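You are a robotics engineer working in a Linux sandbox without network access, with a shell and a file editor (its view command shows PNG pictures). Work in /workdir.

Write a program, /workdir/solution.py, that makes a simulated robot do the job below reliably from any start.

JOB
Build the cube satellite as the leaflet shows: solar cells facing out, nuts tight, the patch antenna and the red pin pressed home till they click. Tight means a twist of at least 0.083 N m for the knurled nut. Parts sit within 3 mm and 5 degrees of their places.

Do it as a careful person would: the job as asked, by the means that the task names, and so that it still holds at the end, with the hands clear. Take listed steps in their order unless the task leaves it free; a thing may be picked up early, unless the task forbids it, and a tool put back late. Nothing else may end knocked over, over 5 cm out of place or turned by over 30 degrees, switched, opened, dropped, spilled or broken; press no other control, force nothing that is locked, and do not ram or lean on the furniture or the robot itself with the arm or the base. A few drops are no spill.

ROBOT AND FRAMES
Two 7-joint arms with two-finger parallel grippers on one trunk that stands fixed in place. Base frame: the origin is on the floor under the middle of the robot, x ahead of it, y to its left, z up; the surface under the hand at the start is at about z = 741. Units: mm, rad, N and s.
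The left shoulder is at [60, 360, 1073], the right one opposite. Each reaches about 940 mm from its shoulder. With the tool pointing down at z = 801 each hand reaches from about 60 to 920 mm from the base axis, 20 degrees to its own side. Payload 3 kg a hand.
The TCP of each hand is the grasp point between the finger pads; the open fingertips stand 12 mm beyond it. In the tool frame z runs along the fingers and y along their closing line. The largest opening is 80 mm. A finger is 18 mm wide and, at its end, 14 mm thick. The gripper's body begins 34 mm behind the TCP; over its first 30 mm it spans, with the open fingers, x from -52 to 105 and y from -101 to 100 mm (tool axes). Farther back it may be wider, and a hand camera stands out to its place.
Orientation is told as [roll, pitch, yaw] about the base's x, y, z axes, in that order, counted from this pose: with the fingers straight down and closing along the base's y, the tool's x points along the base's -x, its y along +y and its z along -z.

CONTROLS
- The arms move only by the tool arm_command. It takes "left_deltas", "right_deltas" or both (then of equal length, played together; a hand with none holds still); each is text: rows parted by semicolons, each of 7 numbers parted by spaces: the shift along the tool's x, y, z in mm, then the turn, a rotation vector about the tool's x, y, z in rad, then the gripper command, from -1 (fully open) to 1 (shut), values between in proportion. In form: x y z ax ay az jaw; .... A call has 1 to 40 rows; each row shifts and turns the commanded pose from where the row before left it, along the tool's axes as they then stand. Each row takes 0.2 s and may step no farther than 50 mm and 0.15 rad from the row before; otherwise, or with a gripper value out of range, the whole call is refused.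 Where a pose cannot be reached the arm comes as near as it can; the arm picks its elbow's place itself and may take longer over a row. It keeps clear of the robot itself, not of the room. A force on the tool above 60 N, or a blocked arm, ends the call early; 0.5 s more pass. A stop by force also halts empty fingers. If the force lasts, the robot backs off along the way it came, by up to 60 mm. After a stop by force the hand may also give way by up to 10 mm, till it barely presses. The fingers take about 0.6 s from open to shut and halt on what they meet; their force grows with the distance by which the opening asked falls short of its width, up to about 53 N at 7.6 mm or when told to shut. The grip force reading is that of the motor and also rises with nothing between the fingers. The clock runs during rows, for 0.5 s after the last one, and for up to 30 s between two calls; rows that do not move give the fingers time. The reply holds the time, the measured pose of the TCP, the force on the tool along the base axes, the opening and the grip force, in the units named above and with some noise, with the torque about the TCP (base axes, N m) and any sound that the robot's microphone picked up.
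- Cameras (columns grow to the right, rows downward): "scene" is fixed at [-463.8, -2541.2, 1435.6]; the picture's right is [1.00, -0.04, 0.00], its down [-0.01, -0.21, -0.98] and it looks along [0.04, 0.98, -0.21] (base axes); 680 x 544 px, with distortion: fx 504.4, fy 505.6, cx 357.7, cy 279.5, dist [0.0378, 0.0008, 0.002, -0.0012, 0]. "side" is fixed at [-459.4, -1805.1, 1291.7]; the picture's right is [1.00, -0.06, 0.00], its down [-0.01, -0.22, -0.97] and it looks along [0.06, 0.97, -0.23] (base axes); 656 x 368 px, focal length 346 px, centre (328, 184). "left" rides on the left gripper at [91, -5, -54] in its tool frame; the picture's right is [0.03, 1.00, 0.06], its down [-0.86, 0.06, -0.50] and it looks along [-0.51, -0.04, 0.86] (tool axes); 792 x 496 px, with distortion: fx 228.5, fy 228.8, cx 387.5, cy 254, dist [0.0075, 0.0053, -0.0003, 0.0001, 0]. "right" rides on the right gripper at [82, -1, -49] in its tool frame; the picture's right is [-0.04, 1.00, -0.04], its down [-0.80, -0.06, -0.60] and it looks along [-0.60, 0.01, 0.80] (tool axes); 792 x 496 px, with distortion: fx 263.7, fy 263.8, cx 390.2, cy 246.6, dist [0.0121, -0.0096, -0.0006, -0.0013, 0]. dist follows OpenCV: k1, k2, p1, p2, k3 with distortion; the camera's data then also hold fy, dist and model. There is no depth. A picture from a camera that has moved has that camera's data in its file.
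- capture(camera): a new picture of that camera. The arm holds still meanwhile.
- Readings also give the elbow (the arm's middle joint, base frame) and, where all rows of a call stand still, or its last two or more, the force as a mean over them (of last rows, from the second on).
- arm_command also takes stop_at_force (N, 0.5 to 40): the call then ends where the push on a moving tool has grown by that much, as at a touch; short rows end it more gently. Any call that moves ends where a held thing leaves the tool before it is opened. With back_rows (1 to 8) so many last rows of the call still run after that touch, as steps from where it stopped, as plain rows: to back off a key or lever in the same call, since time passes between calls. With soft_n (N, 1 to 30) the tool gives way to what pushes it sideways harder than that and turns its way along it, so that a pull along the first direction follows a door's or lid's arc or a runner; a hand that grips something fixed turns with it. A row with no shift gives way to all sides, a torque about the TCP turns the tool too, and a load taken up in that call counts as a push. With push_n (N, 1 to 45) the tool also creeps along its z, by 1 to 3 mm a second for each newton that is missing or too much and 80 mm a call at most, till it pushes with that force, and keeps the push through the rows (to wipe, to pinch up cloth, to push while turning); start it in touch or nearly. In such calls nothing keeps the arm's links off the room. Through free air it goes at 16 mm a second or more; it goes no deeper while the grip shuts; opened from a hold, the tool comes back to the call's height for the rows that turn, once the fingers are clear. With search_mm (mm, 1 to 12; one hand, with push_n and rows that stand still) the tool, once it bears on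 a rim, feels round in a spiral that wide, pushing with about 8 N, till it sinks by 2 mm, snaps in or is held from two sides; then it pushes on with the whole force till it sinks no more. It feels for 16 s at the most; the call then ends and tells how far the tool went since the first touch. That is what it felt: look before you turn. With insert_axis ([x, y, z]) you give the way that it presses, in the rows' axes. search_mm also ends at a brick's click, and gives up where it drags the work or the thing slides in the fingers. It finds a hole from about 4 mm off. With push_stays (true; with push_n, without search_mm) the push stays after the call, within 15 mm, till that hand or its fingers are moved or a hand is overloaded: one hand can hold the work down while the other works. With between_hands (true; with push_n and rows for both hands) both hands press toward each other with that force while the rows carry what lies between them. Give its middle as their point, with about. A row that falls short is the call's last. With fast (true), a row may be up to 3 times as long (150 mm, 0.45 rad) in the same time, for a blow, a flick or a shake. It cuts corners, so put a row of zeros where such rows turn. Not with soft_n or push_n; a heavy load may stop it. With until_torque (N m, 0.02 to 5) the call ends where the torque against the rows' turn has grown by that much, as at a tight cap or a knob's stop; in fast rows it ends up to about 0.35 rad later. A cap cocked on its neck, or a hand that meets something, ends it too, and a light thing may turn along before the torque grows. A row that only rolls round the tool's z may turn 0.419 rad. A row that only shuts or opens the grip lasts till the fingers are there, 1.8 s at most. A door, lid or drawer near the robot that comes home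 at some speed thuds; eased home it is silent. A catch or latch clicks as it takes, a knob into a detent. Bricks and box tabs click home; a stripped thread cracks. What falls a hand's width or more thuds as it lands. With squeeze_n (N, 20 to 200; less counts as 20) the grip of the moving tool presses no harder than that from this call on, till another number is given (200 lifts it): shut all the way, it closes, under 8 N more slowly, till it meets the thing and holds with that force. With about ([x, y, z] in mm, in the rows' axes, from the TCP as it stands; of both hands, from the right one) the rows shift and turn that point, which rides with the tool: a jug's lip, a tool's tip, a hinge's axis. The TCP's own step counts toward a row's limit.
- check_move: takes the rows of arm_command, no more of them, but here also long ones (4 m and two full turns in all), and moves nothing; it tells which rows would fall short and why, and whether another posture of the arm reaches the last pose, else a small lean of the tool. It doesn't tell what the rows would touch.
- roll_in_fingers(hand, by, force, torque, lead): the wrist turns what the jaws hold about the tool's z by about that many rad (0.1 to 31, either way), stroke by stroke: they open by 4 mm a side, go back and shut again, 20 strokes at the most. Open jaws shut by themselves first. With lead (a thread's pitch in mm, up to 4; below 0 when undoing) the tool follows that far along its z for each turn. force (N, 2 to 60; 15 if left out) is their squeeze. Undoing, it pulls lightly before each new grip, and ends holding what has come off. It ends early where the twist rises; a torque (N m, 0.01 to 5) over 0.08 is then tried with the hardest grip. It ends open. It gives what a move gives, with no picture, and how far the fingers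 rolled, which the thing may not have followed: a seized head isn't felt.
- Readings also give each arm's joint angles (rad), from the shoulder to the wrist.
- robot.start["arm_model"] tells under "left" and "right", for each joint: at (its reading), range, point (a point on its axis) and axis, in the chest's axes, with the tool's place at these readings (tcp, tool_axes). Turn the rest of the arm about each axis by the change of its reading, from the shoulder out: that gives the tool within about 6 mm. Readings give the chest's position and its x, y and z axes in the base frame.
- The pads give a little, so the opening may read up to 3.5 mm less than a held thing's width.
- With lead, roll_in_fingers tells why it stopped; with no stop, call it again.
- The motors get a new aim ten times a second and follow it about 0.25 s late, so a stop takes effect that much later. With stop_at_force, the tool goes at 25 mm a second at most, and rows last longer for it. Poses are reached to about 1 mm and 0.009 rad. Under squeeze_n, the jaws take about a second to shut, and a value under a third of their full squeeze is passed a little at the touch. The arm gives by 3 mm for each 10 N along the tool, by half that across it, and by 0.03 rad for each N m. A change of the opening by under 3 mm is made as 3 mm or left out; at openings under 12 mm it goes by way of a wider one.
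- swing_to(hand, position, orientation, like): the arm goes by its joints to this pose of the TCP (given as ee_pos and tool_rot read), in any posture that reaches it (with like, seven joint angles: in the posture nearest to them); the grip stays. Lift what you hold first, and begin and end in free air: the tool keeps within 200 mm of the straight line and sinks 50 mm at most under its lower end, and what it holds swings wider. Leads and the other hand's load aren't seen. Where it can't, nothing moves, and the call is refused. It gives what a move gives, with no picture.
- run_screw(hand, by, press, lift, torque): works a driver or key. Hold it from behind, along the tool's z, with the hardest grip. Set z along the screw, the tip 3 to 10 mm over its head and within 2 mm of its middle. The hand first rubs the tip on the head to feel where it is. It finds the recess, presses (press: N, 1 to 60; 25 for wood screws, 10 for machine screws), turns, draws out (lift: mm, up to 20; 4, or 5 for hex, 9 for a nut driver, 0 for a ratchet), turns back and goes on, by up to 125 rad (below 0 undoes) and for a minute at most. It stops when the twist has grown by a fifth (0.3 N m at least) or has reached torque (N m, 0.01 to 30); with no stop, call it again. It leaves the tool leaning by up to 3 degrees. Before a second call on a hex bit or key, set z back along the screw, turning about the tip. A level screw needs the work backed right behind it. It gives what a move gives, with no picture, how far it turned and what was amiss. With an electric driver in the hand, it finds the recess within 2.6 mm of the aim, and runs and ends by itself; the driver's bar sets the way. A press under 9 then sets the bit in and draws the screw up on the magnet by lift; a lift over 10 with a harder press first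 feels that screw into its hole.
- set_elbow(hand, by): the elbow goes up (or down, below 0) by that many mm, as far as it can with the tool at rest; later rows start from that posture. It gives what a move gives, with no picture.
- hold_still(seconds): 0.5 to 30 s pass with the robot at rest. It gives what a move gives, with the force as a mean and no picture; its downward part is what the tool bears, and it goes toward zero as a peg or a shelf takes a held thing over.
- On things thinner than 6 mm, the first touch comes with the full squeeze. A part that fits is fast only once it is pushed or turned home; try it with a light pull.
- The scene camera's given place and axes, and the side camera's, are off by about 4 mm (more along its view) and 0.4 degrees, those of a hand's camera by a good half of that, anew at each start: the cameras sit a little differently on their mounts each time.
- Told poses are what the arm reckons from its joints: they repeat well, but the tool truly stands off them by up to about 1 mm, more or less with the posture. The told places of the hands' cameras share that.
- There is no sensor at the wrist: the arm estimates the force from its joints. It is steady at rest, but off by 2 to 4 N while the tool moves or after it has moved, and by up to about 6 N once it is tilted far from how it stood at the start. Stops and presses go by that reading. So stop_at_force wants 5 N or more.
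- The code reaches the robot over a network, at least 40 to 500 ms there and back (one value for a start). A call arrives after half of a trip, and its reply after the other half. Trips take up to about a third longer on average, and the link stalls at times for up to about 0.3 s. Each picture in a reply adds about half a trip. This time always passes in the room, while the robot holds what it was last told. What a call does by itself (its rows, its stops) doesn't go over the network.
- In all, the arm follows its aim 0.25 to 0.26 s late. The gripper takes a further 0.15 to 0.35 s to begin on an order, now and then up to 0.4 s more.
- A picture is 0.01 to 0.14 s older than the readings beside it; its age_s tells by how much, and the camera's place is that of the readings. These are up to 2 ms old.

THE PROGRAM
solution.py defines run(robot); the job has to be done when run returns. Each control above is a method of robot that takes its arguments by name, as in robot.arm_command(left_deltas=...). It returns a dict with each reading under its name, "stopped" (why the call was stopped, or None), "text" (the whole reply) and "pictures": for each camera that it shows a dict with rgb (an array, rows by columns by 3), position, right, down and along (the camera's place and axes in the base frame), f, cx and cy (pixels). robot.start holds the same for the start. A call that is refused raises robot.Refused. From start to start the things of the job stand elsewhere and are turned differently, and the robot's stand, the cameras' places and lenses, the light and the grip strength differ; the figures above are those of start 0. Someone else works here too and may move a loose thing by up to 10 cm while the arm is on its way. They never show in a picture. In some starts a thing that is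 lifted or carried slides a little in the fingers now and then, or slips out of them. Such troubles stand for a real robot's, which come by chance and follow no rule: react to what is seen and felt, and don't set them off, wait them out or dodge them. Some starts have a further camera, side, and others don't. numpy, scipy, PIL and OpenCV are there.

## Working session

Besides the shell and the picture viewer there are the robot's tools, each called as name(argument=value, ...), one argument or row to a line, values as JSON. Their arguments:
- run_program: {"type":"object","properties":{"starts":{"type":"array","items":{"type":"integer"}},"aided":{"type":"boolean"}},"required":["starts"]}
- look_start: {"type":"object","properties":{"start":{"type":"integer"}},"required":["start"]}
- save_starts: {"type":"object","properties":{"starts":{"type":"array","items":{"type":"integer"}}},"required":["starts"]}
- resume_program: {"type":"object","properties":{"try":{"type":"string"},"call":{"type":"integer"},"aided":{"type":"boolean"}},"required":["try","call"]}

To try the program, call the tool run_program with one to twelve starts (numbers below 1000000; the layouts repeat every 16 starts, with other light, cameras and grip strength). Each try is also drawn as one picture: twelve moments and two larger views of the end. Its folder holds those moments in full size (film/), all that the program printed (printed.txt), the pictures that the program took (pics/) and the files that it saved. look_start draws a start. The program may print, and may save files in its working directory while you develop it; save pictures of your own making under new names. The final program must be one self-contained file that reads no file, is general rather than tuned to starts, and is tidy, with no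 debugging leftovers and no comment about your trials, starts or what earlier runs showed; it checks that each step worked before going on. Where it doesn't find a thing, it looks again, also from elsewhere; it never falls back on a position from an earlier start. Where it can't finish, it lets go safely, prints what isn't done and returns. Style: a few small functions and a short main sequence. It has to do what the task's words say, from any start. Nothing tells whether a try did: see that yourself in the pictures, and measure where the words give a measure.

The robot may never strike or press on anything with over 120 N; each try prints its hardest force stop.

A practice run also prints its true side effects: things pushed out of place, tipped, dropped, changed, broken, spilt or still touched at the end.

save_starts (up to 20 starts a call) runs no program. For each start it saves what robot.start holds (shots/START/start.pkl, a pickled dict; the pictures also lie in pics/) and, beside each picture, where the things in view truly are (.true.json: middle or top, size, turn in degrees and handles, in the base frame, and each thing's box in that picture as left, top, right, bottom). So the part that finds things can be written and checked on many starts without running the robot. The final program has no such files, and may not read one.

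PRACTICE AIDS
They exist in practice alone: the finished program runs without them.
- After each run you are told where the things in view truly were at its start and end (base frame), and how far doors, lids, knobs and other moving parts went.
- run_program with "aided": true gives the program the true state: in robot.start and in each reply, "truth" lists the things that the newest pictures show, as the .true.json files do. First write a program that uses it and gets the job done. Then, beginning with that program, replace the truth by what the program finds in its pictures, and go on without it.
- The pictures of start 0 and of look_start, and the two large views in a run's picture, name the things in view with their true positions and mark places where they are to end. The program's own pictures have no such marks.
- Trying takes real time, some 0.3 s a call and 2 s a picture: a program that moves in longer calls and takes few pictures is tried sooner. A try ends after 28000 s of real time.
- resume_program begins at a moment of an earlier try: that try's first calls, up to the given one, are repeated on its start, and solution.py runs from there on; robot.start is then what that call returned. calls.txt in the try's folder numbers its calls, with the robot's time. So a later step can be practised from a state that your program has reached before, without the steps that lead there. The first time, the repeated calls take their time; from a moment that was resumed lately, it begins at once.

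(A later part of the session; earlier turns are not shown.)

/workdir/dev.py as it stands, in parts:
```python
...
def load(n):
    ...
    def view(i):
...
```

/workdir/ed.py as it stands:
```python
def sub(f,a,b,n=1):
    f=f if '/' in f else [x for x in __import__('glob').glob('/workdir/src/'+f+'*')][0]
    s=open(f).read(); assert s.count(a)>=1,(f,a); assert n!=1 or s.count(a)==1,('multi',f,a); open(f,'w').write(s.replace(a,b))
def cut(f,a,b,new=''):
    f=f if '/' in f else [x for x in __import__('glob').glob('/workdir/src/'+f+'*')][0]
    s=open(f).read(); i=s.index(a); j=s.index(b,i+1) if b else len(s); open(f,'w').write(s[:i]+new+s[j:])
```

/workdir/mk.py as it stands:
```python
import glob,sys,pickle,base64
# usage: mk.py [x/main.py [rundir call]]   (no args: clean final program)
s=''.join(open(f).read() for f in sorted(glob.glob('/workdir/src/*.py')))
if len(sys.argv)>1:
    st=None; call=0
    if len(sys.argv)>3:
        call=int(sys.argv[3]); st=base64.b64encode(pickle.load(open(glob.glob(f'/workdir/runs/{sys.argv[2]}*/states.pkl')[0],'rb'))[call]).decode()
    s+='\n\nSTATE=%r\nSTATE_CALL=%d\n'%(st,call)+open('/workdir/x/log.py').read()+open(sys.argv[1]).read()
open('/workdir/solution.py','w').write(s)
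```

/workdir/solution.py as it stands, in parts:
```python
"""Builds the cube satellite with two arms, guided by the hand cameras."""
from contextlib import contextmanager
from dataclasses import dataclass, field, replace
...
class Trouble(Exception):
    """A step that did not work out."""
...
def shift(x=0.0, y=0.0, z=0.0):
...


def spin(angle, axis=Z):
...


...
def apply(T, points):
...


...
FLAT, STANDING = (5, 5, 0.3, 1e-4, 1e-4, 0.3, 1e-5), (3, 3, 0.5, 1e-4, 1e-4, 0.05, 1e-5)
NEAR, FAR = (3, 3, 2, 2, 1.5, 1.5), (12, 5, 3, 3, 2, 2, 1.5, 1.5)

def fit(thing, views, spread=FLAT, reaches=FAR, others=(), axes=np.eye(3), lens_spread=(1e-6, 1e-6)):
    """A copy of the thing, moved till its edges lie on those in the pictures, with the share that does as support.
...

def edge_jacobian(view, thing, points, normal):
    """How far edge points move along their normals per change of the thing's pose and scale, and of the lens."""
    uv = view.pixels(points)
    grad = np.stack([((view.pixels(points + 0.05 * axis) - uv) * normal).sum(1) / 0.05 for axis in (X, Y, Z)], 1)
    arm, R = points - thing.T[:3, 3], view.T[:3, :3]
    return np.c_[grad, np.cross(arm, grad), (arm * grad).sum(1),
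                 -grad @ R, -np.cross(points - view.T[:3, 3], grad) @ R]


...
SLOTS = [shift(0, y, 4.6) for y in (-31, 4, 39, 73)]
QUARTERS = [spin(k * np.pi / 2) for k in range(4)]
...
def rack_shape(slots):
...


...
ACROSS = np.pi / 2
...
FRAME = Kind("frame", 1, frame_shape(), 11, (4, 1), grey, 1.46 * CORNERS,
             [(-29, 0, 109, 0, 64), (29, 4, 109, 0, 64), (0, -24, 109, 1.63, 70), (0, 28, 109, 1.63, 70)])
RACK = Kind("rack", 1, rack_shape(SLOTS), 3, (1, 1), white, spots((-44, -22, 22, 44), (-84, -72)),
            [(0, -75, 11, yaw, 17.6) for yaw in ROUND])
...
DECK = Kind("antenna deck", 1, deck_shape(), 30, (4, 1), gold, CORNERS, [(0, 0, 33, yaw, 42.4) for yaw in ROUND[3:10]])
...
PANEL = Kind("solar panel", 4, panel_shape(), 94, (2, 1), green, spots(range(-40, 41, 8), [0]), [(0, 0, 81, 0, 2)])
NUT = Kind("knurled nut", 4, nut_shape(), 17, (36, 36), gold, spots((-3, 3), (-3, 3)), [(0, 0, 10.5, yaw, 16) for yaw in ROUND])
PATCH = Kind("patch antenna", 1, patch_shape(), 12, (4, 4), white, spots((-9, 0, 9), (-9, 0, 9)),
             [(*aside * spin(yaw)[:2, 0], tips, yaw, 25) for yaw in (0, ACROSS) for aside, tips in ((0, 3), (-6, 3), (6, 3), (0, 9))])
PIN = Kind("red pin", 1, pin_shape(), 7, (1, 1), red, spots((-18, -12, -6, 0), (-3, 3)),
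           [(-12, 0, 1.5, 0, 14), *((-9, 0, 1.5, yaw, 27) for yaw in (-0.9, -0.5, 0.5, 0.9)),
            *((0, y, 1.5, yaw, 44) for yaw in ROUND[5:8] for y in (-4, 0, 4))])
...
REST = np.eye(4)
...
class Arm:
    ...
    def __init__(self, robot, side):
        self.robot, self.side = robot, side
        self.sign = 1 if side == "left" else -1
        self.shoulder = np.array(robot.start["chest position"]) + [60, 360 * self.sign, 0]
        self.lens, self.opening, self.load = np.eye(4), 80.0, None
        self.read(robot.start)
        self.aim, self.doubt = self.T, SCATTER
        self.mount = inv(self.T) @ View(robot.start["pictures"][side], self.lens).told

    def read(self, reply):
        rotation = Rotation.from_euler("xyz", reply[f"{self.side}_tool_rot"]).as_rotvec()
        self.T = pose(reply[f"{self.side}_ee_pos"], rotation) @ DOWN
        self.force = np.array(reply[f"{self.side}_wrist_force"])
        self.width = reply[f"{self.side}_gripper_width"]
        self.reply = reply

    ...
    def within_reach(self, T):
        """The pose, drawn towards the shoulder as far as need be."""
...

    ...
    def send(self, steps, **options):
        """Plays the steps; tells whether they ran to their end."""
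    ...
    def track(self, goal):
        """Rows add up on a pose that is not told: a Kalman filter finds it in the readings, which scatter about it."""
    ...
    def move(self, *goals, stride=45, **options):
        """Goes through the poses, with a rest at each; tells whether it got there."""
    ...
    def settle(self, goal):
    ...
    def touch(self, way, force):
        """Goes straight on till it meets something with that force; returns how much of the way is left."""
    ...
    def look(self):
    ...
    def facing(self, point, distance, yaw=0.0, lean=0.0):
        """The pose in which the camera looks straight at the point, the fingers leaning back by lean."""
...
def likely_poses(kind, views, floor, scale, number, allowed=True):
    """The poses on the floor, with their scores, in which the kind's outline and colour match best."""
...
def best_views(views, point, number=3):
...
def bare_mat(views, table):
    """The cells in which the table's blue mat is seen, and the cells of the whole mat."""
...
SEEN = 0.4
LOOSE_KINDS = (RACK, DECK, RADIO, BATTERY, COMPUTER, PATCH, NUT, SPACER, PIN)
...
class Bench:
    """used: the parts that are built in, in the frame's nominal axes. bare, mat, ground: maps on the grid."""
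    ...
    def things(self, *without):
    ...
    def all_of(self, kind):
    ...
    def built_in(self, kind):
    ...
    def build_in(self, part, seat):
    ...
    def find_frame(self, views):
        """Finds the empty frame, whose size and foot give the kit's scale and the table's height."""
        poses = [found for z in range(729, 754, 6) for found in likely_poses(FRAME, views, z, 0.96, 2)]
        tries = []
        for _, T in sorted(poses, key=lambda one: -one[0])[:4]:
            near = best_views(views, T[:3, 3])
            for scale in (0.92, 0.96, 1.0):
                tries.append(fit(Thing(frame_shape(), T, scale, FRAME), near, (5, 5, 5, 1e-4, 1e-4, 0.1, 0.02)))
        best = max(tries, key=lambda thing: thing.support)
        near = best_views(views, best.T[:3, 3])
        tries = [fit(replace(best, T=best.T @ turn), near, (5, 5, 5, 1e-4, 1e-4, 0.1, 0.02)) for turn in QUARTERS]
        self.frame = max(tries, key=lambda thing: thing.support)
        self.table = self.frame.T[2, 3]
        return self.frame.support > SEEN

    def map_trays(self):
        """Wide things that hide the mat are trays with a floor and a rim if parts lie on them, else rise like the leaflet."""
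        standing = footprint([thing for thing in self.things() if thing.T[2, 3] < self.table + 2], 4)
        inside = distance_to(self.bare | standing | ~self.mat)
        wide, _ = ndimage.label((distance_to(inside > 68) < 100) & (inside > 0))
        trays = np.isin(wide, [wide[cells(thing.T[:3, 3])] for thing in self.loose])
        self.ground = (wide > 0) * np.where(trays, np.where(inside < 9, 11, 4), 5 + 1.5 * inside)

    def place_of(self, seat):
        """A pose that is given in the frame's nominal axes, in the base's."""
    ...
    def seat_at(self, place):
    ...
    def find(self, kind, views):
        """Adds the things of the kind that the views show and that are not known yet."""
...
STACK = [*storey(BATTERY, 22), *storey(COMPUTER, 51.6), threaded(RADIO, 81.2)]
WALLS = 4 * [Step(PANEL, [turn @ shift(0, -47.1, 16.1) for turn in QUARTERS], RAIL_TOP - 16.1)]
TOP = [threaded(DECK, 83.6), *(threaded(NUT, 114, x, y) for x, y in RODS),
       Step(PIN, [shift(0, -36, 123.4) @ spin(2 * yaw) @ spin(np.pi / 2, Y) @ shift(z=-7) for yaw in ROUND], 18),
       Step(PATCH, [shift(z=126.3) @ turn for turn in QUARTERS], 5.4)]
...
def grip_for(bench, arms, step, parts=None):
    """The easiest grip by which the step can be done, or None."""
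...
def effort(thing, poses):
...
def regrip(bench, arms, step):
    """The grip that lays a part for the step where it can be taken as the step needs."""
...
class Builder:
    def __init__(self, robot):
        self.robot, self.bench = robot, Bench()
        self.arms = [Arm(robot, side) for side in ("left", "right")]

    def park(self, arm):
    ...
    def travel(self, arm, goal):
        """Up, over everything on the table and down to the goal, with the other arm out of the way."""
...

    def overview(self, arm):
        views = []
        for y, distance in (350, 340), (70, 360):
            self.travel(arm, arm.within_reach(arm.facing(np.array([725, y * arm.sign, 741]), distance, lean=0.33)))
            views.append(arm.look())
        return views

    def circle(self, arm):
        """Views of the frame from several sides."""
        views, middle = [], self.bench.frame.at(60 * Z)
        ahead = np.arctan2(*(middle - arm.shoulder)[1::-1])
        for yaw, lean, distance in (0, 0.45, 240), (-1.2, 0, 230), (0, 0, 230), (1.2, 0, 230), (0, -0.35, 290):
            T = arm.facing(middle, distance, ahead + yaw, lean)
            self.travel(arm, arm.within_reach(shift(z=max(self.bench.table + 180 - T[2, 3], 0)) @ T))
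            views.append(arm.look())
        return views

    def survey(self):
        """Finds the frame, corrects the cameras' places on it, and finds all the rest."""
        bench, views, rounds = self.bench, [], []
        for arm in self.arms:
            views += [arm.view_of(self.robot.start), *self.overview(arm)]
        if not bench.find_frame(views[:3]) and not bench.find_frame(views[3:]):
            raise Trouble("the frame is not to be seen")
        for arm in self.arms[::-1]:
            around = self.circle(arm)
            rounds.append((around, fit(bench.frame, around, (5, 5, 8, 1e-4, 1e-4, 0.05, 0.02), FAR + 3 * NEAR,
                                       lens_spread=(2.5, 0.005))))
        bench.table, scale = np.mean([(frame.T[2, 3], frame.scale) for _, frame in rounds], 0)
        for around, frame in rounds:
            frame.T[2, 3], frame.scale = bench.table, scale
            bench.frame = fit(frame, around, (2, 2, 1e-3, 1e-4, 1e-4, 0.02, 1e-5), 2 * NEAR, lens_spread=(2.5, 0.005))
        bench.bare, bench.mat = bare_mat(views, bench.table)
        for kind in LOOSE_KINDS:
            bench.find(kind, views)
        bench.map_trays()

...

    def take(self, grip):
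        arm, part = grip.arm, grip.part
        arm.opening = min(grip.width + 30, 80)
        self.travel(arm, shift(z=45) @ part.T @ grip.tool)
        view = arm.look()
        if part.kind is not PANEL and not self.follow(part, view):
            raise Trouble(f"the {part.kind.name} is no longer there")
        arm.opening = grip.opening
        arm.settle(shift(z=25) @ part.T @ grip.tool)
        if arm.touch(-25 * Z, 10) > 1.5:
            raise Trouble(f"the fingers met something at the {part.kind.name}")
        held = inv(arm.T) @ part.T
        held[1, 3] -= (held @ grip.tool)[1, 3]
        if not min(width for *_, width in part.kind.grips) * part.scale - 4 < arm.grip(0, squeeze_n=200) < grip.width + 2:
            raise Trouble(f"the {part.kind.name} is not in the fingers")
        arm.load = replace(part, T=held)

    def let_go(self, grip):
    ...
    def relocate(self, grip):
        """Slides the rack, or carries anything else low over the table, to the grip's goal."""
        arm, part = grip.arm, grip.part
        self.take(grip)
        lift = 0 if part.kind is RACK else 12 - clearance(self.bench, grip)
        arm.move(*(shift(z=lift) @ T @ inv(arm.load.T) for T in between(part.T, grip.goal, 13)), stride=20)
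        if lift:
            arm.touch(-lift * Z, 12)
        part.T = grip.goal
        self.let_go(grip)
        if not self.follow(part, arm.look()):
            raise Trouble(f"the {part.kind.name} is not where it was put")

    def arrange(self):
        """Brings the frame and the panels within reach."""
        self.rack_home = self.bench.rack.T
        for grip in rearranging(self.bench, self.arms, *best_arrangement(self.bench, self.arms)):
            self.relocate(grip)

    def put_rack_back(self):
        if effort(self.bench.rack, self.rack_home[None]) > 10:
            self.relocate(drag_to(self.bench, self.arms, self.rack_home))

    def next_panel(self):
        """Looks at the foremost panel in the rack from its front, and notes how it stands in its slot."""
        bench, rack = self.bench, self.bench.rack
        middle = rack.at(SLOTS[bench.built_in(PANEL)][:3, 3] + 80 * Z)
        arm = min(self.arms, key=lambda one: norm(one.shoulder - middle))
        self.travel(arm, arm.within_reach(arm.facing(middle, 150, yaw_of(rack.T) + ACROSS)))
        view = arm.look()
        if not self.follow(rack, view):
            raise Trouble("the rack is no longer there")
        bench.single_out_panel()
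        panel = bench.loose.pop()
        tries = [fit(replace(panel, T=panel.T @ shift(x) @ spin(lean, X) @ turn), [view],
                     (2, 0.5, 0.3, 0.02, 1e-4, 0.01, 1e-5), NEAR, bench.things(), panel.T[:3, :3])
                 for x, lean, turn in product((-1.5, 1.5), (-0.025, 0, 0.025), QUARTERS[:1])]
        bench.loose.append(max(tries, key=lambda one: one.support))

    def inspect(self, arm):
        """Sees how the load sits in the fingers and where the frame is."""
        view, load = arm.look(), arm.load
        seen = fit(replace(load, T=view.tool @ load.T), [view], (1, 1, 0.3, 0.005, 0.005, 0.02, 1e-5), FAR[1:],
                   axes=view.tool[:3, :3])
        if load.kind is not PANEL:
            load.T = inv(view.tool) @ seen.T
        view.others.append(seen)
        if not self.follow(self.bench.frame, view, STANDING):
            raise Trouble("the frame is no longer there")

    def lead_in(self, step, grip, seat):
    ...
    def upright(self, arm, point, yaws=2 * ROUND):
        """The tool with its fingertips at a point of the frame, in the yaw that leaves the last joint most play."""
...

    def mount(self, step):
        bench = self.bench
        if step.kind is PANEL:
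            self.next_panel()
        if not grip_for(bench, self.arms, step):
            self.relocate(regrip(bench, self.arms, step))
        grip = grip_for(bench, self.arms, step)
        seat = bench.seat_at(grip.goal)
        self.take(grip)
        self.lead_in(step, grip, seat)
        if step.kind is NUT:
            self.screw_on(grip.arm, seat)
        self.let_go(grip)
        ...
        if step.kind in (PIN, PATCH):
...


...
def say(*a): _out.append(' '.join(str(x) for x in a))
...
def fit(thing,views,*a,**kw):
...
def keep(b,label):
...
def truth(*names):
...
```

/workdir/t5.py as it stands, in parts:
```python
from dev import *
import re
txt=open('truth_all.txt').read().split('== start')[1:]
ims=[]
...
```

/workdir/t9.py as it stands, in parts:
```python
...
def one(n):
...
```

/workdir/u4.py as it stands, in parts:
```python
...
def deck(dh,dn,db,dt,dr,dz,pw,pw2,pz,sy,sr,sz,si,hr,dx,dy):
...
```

```bash
cd /workdir && head -30 truth_all.txt | cut -c1-200; grep -c . truth_all.txt; grep -i "panel\|rack\|start" truth_all.txt | cut -c1-110 | head -60
```

```text
== start 0 [525.4, 157.9, 1056.8] [0.0, 0.0, 0.0] [510.5, -234.4, 1000.1] [0.0, 0.002, 0.0] [0.1, -0.0, 1073.1] [('scene', (544, 680, 3), 504.4), ('right', (496, 792, 3), 263.7), ('left', (496, 792, 3
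   antenna deck [812.0, 284.0, 769.0] [98.0, 98.0, 48.0] 80.0 0 [745.0, 793.0] 
   battery board [829.0, 164.0, 759.0] [86.0, 86.0, 29.0] -17.0 0 [745.0, 774.0] 
   computer board [681.0, 295.0, 759.0] [86.0, 86.0, 29.0] 168.0 0 [745.0, 774.0] 
   knurled nut [642.0, -310.0, 754.0] [16.0, 16.0, 17.0] 131.0 0 [745.0, 762.0] 
   knurled nut [654.0, -253.0, 754.0] [16.0, 16.0, 17.0] -36.0 0 [745.0, 762.0] 
   knurled nut [663.0, -342.0, 754.0] [16.0, 16.0, 17.0] -165.0 0 [745.0, 762.0] 
   radio board [675.0, 128.0, 753.0] [86.0, 86.0, 16.0] 116.0 0 [745.0, 760.0] 
   satellite frame [645.0, -115.0, 804.0] [127.0, 127.0, 125.0] 92.0 0 [741.0, 866.0] 
   solar panel [818.0, -105.0, 792.0] [86.0, 2.0, 92.0] -99.0 1 [746.0, 838.0] 
   solar panel [852.0, -110.0, 792.0] [86.0, 2.0, 92.0] -99.0 1 [746.0, 838.0] 
   solar panel [886.0, -116.0, 792.0] [86.0, 2.0, 92.0] -99.0 1 [746.0, 838.0] 
   solar panel [919.0, -121.0, 792.0] [86.0, 2.0, 92.0] -99.0 1 [746.0, 838.0] 
   spacer bar [702.0, -382.0, 759.0] [10.0, 68.0, 27.0] 117.0 0 [745.0, 773.0] 
   spacer bar [718.0, -256.0, 759.0] [10.0, 68.0, 27.0] -68.0 0 [745.0, 773.0] 
   spacer bar [726.0, -283.0, 759.0] [10.0, 68.0, 27.0] -68.0 0 [745.0, 773.0] 
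   spacer bar [731.0, -333.0, 759.0] [10.0, 68.0, 27.0] 94.0 0 [745.0, 773.0] 
== start 1 [486.9, 353.1, 1009.0] [0.0, 0.0, 0.0] [659.4, -164.7, 1106.7] [0.0, 0.0, 0.0] [-0.1, 0.0, 1073.0] [('scene', (544, 680, 3), 344.7), ('right', (496, 792, 3), 207.6), ('left', (496, 792, 3),
   antenna deck [670.0, 446.0, 777.0] [98.0, 98.0, 48.0] -69.0 0 [753.0, 801.0] 
   battery board [814.0, 366.0, 768.0] [86.0, 86.0, 29.0] 49.0 0 [753.0, 782.0] 
   computer board [777.0, 506.0, 768.0] [86.0, 86.0, 29.0] -169.0 0 [753.0, 782.0] 
   knurled nut [670.0, -204.0, 761.0] [16.0, 16.0, 17.0] -104.0 0 [753.0, 770.0] 
   knurled nut [680.0, -147.0, 761.0] [16.0, 16.0, 17.0] -99.0 0 [753.0, 770.0] 
   knurled nut [704.0, -237.0, 761.0] [16.0, 16.0, 17.0] 151.0 0 [753.0, 770.0] 
   radio board [700.0, 311.0, 761.0] [86.0, 86.0, 16.0] -114.0 0 [753.0, 769.0] 
   satellite frame [641.0, 29.0, 812.0] [128.0, 128.0, 126.0] -172.0 0 [749.0, 875.0] 
   solar panel [798.0, 31.0, 800.0] [86.0, 2.0, 92.0] -86.0 1 [754.0, 846.0] 
   solar panel [832.0, 33.0, 800.0] [86.0, 2.0, 92.0] -86.0 1 [754.0, 846.0] 
   solar panel [866.0, 35.0, 800.0] [86.0, 2.0, 92.0] -86.0 1 [754.0, 846.0] 
   solar panel [901.0, 38.0, 800.0] [86.0, 2.0, 92.0] -86.0 1 [754.0, 846.0] 
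272
== start 0 [525.4, 157.9, 1056.8] [0.0, 0.0, 0.0] [510.5, -234.4, 1000.1] [0.0, 0.002, 0.0] [0.1, -0.0, 1073.1
   solar panel [818.0, -105.0, 792.0] [86.0, 2.0, 92.0] -99.0 1 [746.0, 838.0] 
   solar panel [852.0, -110.0, 792.0] [86.0, 2.0, 92.0] -99.0 1 [746.0, 838.0] 
   solar panel [886.0, -116.0, 792.0] [86.0, 2.0, 92.0] -99.0 1 [746.0, 838.0] 
   solar panel [919.0, -121.0, 792.0] [86.0, 2.0, 92.0] -99.0 1 [746.0, 838.0] 
== start 1 [486.9, 353.1, 1009.0] [0.0, 0.0, 0.0] [659.4, -164.7, 1106.7] [0.0, 0.0, 0.0] [-0.1, 0.0, 1073.0] 
   solar panel [798.0, 31.0, 800.0] [86.0, 2.0, 92.0] -86.0 1 [754.0, 846.0] 
   solar panel [832.0, 33.0, 800.0] [86.0, 2.0, 92.0] -86.0 1 [754.0, 846.0] 
   solar panel [866.0, 35.0, 800.0] [86.0, 2.0, 92.0] -86.0 1 [754.0, 846.0] 
   solar panel [901.0, 38.0, 800.0] [86.0, 2.0, 92.0] -86.0 1 [754.0, 846.0] 
== start 2 [533.6, 263.2, 1094.2] [0.0, 0.0, 0.001] [609.8, -200.3, 1026.2] [0.002, 0.002, -0.004] [-0.1, -0.1
   solar panel [707.0, -152.0, 785.0] [85.0, 2.0, 90.0] -100.0 1 [740.0, 830.0] 
   solar panel [740.0, -158.0, 785.0] [85.0, 2.0, 90.0] -100.0 1 [740.0, 830.0] 
   solar panel [773.0, -164.0, 785.0] [85.0, 2.0, 90.0] -100.0 1 [740.0, 830.0] 
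   solar panel [806.0, -169.0, 785.0] [85.0, 2.0, 90.0] -100.0 1 [740.0, 830.0] 
== start 3 [559.8, 277.2, 1028.0] [0.0, -0.002, 0.0] [496.6, -228.5, 1026.0] [0.0, 0.002, 0.002] [0.2, 0.1, 10
   solar panel [732.0, -65.0, 797.0] [84.0, 2.0, 90.0] -101.0 1 [752.0, 842.0] 
   solar panel [765.0, -72.0, 797.0] [84.0, 2.0, 90.0] -101.0 1 [752.0, 842.0] 
   solar panel [798.0, -79.0, 797.0] [84.0, 2.0, 90.0] -101.0 1 [752.0, 842.0] 
   solar panel [831.0, -85.0, 797.0] [84.0, 2.0, 90.0] -101.0 1 [752.0, 842.0] 
== start 4 [444.9, 256.3, 987.0] [0.0, 0.0, -0.002] [403.4, -601.4, 1033.9] [0.0, 0.0, 0.0] [0.1, -0.1, 1073.0
   solar panel [752.0, -47.0, 781.0] [82.0, 2.0, 88.0] -73.0 1 [737.0, 825.0] 
   solar panel [784.0, -38.0, 781.0] [82.0, 2.0, 88.0] -73.0 1 [737.0, 825.0] 
   solar panel [815.0, -28.0, 781.0] [82.0, 2.0, 88.0] -73.0 1 [737.0, 825.0] 
   solar panel [846.0, -19.0, 781.0] [82.0, 2.0, 88.0] -73.0 1 [737.0, 825.0] 
== start 5 [542.2, 262.4, 1102.2] [0.0, 0.0, 0.0] [587.7, -140.9, 1009.1] [0.0, 0.0, 0.0] [-0.0, -0.0, 1073.1]
   solar panel [761.0, -71.0, 801.0] [86.0, 2.0, 92.0] -93.0 1 [755.0, 847.0] 
   solar panel [795.0, -73.0, 801.0] [86.0, 2.0, 92.0] -93.0 1 [755.0, 847.0] 
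   solar panel [829.0, -75.0, 801.0] [86.0, 2.0, 92.0] -93.0 1 [755.0, 847.0] 
   solar panel [863.0, -77.0, 801.0] [86.0, 2.0, 92.0] -93.0 1 [755.0, 847.0] 
== start 6 [623.8, 212.6, 1060.0] [0.002, 0.0, 0.002] [617.7, -254.1, 1067.3] [0.0, 0.0, 0.0] [-0.1, 0.1, 1073
   solar panel [715.0, -170.0, 798.0] [82.0, 2.0, 87.0] -94.0 1 [754.0, 841.0] 
   solar panel [747.0, -172.0, 798.0] [82.0, 2.0, 87.0] -94.0 1 [754.0, 841.0] 
   solar panel [780.0, -174.0, 798.0] [82.0, 2.0, 87.0] -94.0 1 [754.0, 841.0] 
   solar panel [812.0, -177.0, 798.0] [82.0, 2.0, 87.0] -94.0 1 [754.0, 841.0] 
== start 7 [589.4, 279.4, 1065.0] [-0.002, 0.002, 0.001] [512.6, -275.5, 1013.2] [0.0, 0.0, 0.0] [0.0, 0.1, 10
   solar panel [816.0, -54.0, 787.0] [83.0, 2.0, 89.0] -108.0 1 [743.0, 832.0] 
   solar panel [847.0, -64.0, 787.0] [83.0, 2.0, 89.0] -108.0 1 [743.0, 832.0] 
   solar panel [878.0, -74.0, 787.0] [83.0, 2.0, 89.0] -108.0 1 [743.0, 832.0] 
   solar panel [910.0, -84.0, 787.0] [83.0, 2.0, 89.0] -108.0 1 [743.0, 832.0] 
== start 8 [561.7, 319.5, 1000.7] [0.0, 0.0, 0.0] [523.7, -136.3, 1084.6] [-0.001, 0.0, 0.0] [0.0, -0.1, 1072.
   solar panel [803.0, -131.0, 791.0] [87.0, 2.0, 93.0] -69.0 1 [745.0, 837.0] 
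   solar panel [836.0, -119.0, 791.0] [87.0, 2.0, 93.0] -69.0 1 [745.0, 837.0] 
   solar panel [868.0, -107.0, 791.0] [87.0, 2.0, 93.0] -69.0 1 [745.0, 837.0] 
   solar panel [900.0, -94.0, 791.0] [87.0, 2.0, 93.0] -69.0 1 [745.0, 837.0] 
== start 9 [550.0, 277.5, 1014.4] [0.0, -0.002, 0.002] [499.2, -235.2, 1054.5] [0.0, 0.0, 0.0] [0.0, 0.1, 1072
   solar panel [804.0, -186.0, 787.0] [87.0, 2.0, 93.0] -98.0 1 [740.0, 833.0] 
   solar panel [839.0, -191.0, 787.0] [87.0, 2.0, 93.0] -98.0 1 [740.0, 833.0] 
   solar panel [873.0, -196.0, 787.0] [87.0, 2.0, 93.0] -98.0 1 [740.0, 833.0] 
   solar panel [907.0, -200.0, 787.0] [87.0, 2.0, 93.0] -98.0 1 [740.0, 833.0] 
== start 10 [581.1, 291.6, 992.0] [0.0, 0.002, 0.002] [624.3, -147.8, 1079.5] [0.0, 0.0, 0.0] [-0.0, -0.0, 107
   solar panel [723.0, -111.0, 784.0] [87.0, 2.0, 93.0] -92.0 1 [738.0, 831.0] 
   solar panel [757.0, -112.0, 784.0] [87.0, 2.0, 93.0] -92.0 1 [738.0, 831.0] 
   solar panel [792.0, -113.0, 784.0] [87.0, 2.0, 93.0] -92.0 1 [738.0, 831.0] 
   solar panel [827.0, -114.0, 784.0] [87.0, 2.0, 93.0] -92.0 1 [738.0, 831.0] 
== start 11 [475.1, 199.1, 1001.4] [0.0, 0.0, 0.0] [543.2, -243.0, 1044.3] [0.0, 0.0, 0.0] [0.1, 0.2, 1073.0] 
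   solar panel [713.0, -125.0, 801.0] [88.0, 2.0, 94.0] -88.0 1 [754.0, 848.0] 
   solar panel [748.0, -124.0, 801.0] [88.0, 2.0, 94.0] -88.0 1 [754.0, 848.0] 
   solar panel [783.0, -123.0, 801.0] [88.0, 2.0, 94.0] -88.0 1 [754.0, 848.0] 
   solar panel [818.0, -121.0, 801.0] [88.0, 2.0, 94.0] -88.0 1 [754.0, 848.0] 
```

View /workdir/start0/pics/000_right.png

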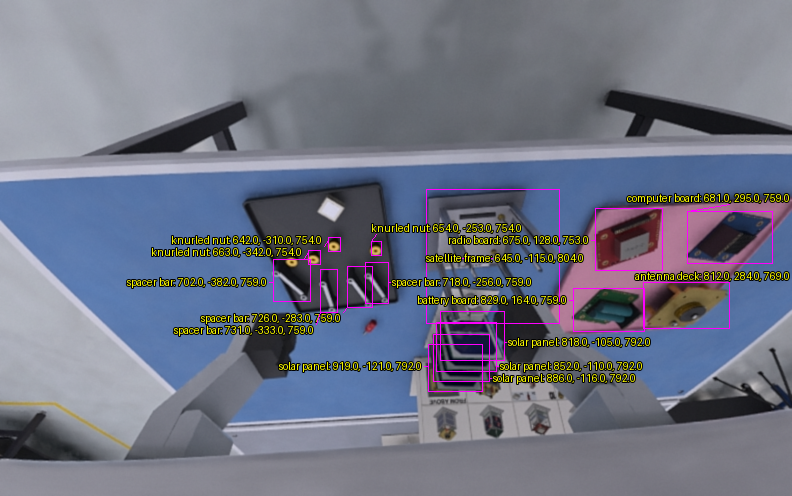

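```bash
cd /workdir && cp -r src src_ctx4 && cat > e1.py <<'EOF'
from ed import *
sub('e_',"self.lens, self.opening, self.load = np.eye(4), 80.0, None","self.lens, self.opening, self.load, self.clicked = np.eye(4), 80.0, None, False")
sub('e_','''        self.width = reply[f"{self.side}_gripper_width"]
''','''        self.width, self.twist = reply[f"{self.side}_gripper_width"], reply[f"{self.side}_ft_torque"][2]
        self.clicked |= bool(re.search("heard:.*(snap|click)", reply["text"]))
''')
sub('a_',"from contextlib","import re\nfrom contextlib")
sub('c_',"NEAR, FAR = (3, 3, 2, 2, 1.5, 1.5), (12, 5, 3, 3, 2, 2, 1.5, 1.5)","NEAR = (3, 3, 2, 2, 1.5, 1.5)\nFAR, WIDE = (12, 5, *NEAR), (24, 8, 4, *NEAR)")
sub('c_','''def edge_jacobian(''','''def best_of(things):
    return max(things, key=lambda thing: thing.support)


def edge_jacobian(''')
sub('g_',"best = max(tries, key=lambda thing: thing.support)","best = best_of(tries)")
sub('g_',"self.frame = max(tries, key=lambda thing: thing.support)","self.frame = best_of(tries)")
sub('g_','''    def map_trays(self):''','''    def find_frame_again(self, views):
        poses = [T @ turn for _, T in likely_poses(FRAME, views, self.table, self.scale, 4) for turn in QUARTERS]
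        best = best_of(fit(replace(self.frame, T=T), best_views(views, T[:3, 3])) for T in [self.frame.T, *poses])
        if best.support > SEEN:
            self.frame.T = best.T

    def find_loose(self, views, kept=()):
        self.loose = [*kept]
        self.bare, self.mat = bare_mat(views, self.table)
        for kind in LOOSE_KINDS:
            self.find(kind, views)

    def map_trays(self):''')
cut('i_','''    def overview(self, arm):''','''    def circle(''','''    def overview(self, arm, aside=0.0):
        views = []
        for y, distance in (350, 340), (70, 360):
            self.travel(arm, arm.within_reach(arm.facing(np.array([725, y * arm.sign + aside, 741]), distance, lean=0.33)))
            views.append(arm.look())
        return views

''')
cut('i_','''        bench.bare, bench.mat = bare_mat''','''    def take(''','''        bench.find_loose(views)
        bench.map_trays()

    def look_around(self, aside):
        """Finds everything anew that is not in a hand."""
        bench = self.bench
        views = [view for arm in self.arms for view in self.overview(arm, aside)]
        bench.find_frame_again(views)
        bench.find_loose(views, [self.grip.part for arm in self.arms if arm.load])
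        for rack in bench.all_of(RACK):
            rack.shape = rack_shape(SLOTS[bench.built_in(PANEL):])

    def persist(self, action, *arguments):
        """Tries the action a few times, with a look around from somewhere else after each trouble."""
        for aside in 40, -60, 100:
            try:
                return action(*arguments)
            except Trouble as trouble:
                print("Looking again, as", trouble)
            self.look_around(aside)
        return action(*arguments)

    def follow(self, thing, view):
        """Updates the thing's pose from a new view."""
        others, spread = self.bench.things(thing), STANDING if thing.kind is FRAME else FLAT
        best = best_of(fit(thing, [view], spread, rounds, others) for rounds in (NEAR, FAR))
        if thing.kind is FRAME and best.support < 0.55:
            turned = [replace(thing, T=thing.T @ spin(turn)) for turn in np.radians(range(-20, 21, 5))]
            best = best_of([best, *(fit(one, [view], FLAT, WIDE, others) for one in turned)])
        if best.support < SEEN:
            raise Trouble(f"the {thing.kind.name} is not where it was expected")
        thing.T = best.T

''')
sub('i_','''        view = arm.look()
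        if part.kind is not PANEL and not self.follow(part, view):
            raise Trouble(f"the {part.kind.name} is no longer there")
''','''        if part.kind is not PANEL:
            self.follow(part, arm.look())
''')
sub('i_','''            raise Trouble(f"the {part.kind.name} is not in the fingers")
        arm.load = replace(part, T=held)''','''            self.let_go(grip)
            raise Trouble(f"the {part.kind.name} is not in the fingers")
        self.grip, arm.load = grip, replace(part, T=held)''')
sub('i_','''        if not self.follow(part, arm.look()):
            raise Trouble(f"the {part.kind.name} is not where it was put")
''','''        self.follow(part, arm.look())
''')
sub('i_','''        self.take(grip)
        lift = 0''','''        self.take(grip)
        if part.kind is RACK and self.rack_home is None:
            self.rack_home = part.T
        lift = 0''')
sub('i_','''        self.rack_home = self.bench.rack.T
''','')
sub('i_',"        if effort(self.bench.rack, self.rack_home[None]) > 10:","        if self.rack_home is not None and effort(self.bench.rack, self.rack_home[None]) > 10:")
sub('i_','''        self.robot, self.bench = robot, Bench()
''','''        self.robot, self.bench, self.grip, self.rack_home = robot, Bench(), None, None
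''')
sub('i_','''        if not self.follow(rack, view):
            raise Trouble("the rack is no longer there")
''','''        self.follow(rack, view)
''')
sub('i_',"bench.loose.append(max(tries, key=lambda one: one.support))","bench.loose.append(best_of(tries))")
sub('i_','''        if not self.follow(self.bench.frame, view, STANDING):
            raise Trouble("the frame is no longer there")
''','''        self.follow(self.bench.frame, view)
''')
cut('i_','''    def mount(self, step):''',None,'''    def run_down(self, arm, seat, strokes):
        """Spins the nut down its rod with a light grip, which slips once it bears on the deck."""
        self.follow(self.bench.frame, arm.look())
        start = self.upright(arm, seat[:3, 3] + 13 * Z) @ spin(-2.4)
        arm.opening = 21
        arm.settle(shift(z=12) @ start)
        arm.settle(start)
        for _ in range(strokes):
            arm.send([0, *12 * [spin(0.4)], 21, *12 * [spin(-0.4)]], squeeze_n=20)
            arm.track(arm.aim)

    def tighten(self, arm, seat):
        """Short strokes with the hardest grip, pressing down so that the frame stays; returns the twist felt in each."""
        self.follow(self.bench.frame, arm.look())
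        outward, twists = np.arctan2(*seat[1::-1, 3]), []
        start = self.upright(arm, seat[:3, 3] + 9.2 * Z, [outward, outward + np.pi]) @ spin(-0.4)
        arm.settle(shift(z=5) @ start)
        while len(twists) < 5 and max(twists, default=0) < 0.12 and (len(twists) < 3 or max(twists) > 0.06):
            arm.settle(start)
            arm.send([0, shift(z=6), REST], squeeze_n=200)
            twists.append(np.mean([arm.twist for _ in range(10) if arm.send([spin(0.08)])]))
            arm.send([shift(z=-6), REST, 21])
            arm.track(start @ spin(0.8))
        arm.move(shift(z=20) @ arm.aim)
        return twists

    def screw_on(self, arm, seat):
        for strokes in 7, 1, 2, 4:
            self.run_down(arm, seat, strokes)
            twists = self.tighten(arm, seat)
            if twists[-1] >= 0.12 or np.mean(twists[-3:]) > 0.083:
                return
        raise Trouble("the nut does not get tight")

    def press_home(self, arm, step, seat):
        """Presses on the part with shut fingers till it clicks."""
        top = apply(seat, step.kind.shape.corners)[:, 2].max()
        T = self.upright(arm, [*seat[:2, 3], top], [ACROSS, -ACROSS])
        arm.opening = 0
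        self.travel(arm, shift(z=30) @ T)
        arm.settle(shift(z=25) @ T)
        arm.touch(-30 * Z, 8)
        for force in 15, 30, 45:
            if not arm.clicked:
                arm.send(8 * [REST], push_n=force)
        arm.settle(shift(z=50) @ T)
        arm.grip(80)
        if not arm.clicked:
            raise Trouble(f"the {step.kind.name} did not click")

    def fetch(self, step):
        """Takes a part for the step; returns the seat that it is to have."""
        bench = self.bench
        if step.kind is PANEL:
            self.next_panel()
        if not grip_for(bench, self.arms, step):
            self.relocate(regrip(bench, self.arms, step))
        grip = grip_for(bench, self.arms, step)
        if not grip:
            raise Trouble(f"there is no way to take the {step.kind.name}")
        self.take(grip)
        return bench.seat_at(grip.goal)

    def mount(self, step):
        bench = self.bench
        seat = self.persist(self.fetch, step)
        grip, arm = self.grip, self.grip.arm
        arm.clicked = False
        self.persist(self.lead_in, step, grip, seat)
        self.let_go(grip)
        seen = fit(replace(grip.part, T=bench.place_of(seat)), [arm.look()], (1, 1, 3, 0.01, 0.01, 0.02, 1e-5), others=[bench.frame])
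        bench.build_in(grip.part, seat)
        if step.kind is NUT:
            self.screw_on(arm, seat)
        if step.kind in (PIN, PATCH) and not arm.clicked:
            self.press_home(arm, step, seat)
''')
EOF
python3 e1.py && cat > x/m9.py <<'EOF'
def nuts(*a):
    t=[t for t in TRUTH[0] if 'nut' in t['name'] and t['centre'][2]>790]; f=[t for t in TRUTH[0] if 'frame' in t['name']]
    if f: say('   nut',*a,[((x['yaw']-f[0]['yaw'])%360,x['foot_top_z']) for x in t],'frame',[(x['centre'],x['yaw']) for x in f])
_tighten=Builder.tighten
def tighten(b,arm,seat):
    nuts('before run-down'); arm.look(); nuts('before'); r=_tighten(b,arm,seat); arm.look(); nuts('after',np.array(r).round(3).tolist()); return r
Builder.tighten=tighten
_print=print
def print(*a): say('PRINT',*a); _print(*a)
def main(b):
    b.survey(); B=b.bench; say('table',B.table,'size',B.scale*130,[a.lens[:3,3] for a in b.arms],[(t.kind.name[:4],round(t.support,2)) for t in B.loose]); keep(b,'survey')
    b.persist(b.arrange); keep(b,'arranged')
    for i,step in enumerate(STACK+WALLS+TOP):
        if step.kind is DECK: b.persist(b.put_rack_back); keep(b,'rack')
        b.mount(step); truth(step.kind.name,'frame'); keep(b,'step%d'%i)
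    for a in b.arms: b.park(a)
    print('done')
EOF
python3 mk.py x/m9.py && python3 -c "import ast;ast.parse(open('solution.py').read())" && python3 -m pyflakes solution.py 2>/dev/null | head; python3 - <<'EOF'
import pickle
s=pickle.load(open('/workdir/shots/0/start.pkl','rb')); print(s.keys())
EOF
cat t9.py
```

```text
dict_keys(['stopped', 'text', 'time_s', 'left_ee_pos', 'left_tool_rot', 'left_wrist_force', 'left_ft_torque', 'left_gripper_width', 'left_finger_force', 'left_joint angles', 'left_elbow', 'right_ee_pos', 'right_tool_rot', 'right_wrist_force', 'right_ft_torque', 'right_gripper_width', 'right_finger_force', 'right_joint angles', 'right_elbow', 'chest position', 'chest axes', 'pictures', 'arm_model'])
from dev import *
import time
K={'battery':BATTERY,'computer':COMPUTER,'radio':RADIO,'deck':DECK,'spacer':SPACER,'nut':NUT,'patch':PATCH,'safety':PIN,'rack':RACK}
C=pickle.load(open('cals2.pkl','rb'))
def one(n):
    cv2.setNumThreads(1)
    d=load(n); t=d['get']('frame')[0]; t0=time.time(); b=Bench()
    b.find_frame([d['V'][k] for k in('left_start','left_side','left_mid')]); e=inv(tpose(t))@b.frame.T
    row=['F %.2f %s %.0f ds%.1f'%(b.frame.support,e[:3,3].round(0),np.degrees(yaw_of(e)),b.scale*130-t['size'][0])]; t1=time.time()
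    for s in('left','right'): d['lens'][s][:]=C[n,s][0]
    b.frame.T=(C[n,'left'][1]+C[n,'right'][1])/2; b.frame.scale=s=(C[n,'left'][2]+C[n,'right'][2])/2
    V=[v for k,v in d['V'].items() if k.split('_')[1] in('start','side','mid')]
    b.map_ground(V)
    for k in LOOSE_KINDS: b.find(k,V)
    im=sum(a*w[...,None]**3 for a,w in[from_above(v,b.table) for v in V])/(1e-6+sum(from_above(v,b.table)[1]**3 for v in V))[...,None]; im=im.astype(np.uint8)
    im[b.bare]=(0,0,120); im[b.ground==11]=(0,255,0); im[b.ground>11,0]=255; im[~b.mat]//=2
    for name,k in K.items():
        tr=[tpose(t) for t in d['get'](name)]
        if name=='rack': tr=[tpose(min(d['get']('solar'),key=lambda t:t['centre'][0]))@shift(0,31*s,-5)]
        o=[]
        for th in b.all_of(k):
            e=[inv(T)@th.T for T in tr if norm(T[:2,3]-th.T[:2,3])<12]
            bad=e and(norm(e[0][:3,3])>2.6 or abs(wrap(yaw_of(e[0]),2*np.pi/k.turns[1]))>.1)
            o.append('%d%s'%(100*th.support,'?' if not e else '!%s%.0f'%(e[0][:3,3].round(0),np.degrees(yaw_of(e[0]))) if bad else ''))
            e=k.shape.edges; e=e[abs(e[:,2]-k.level)<7.5]; im[cells(th.at(e[:,:3]))]=(255,255,0)
        row.append(name[:3]+':'+','.join(o)+(' MISSING' if len(o)<k.count else ''))
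    print(n,' '.join(row),'%.0f+%.0fs'%(t1-t0,time.time()-t1),flush=True); return im[::-1,::-1][:,40:-40]
from multiprocessing import Pool
ims=Pool(2).map(one,[int(a) for a in sys.argv[1:]] or STARTS,1)
save('v/t.png',grid(ims,3))
```

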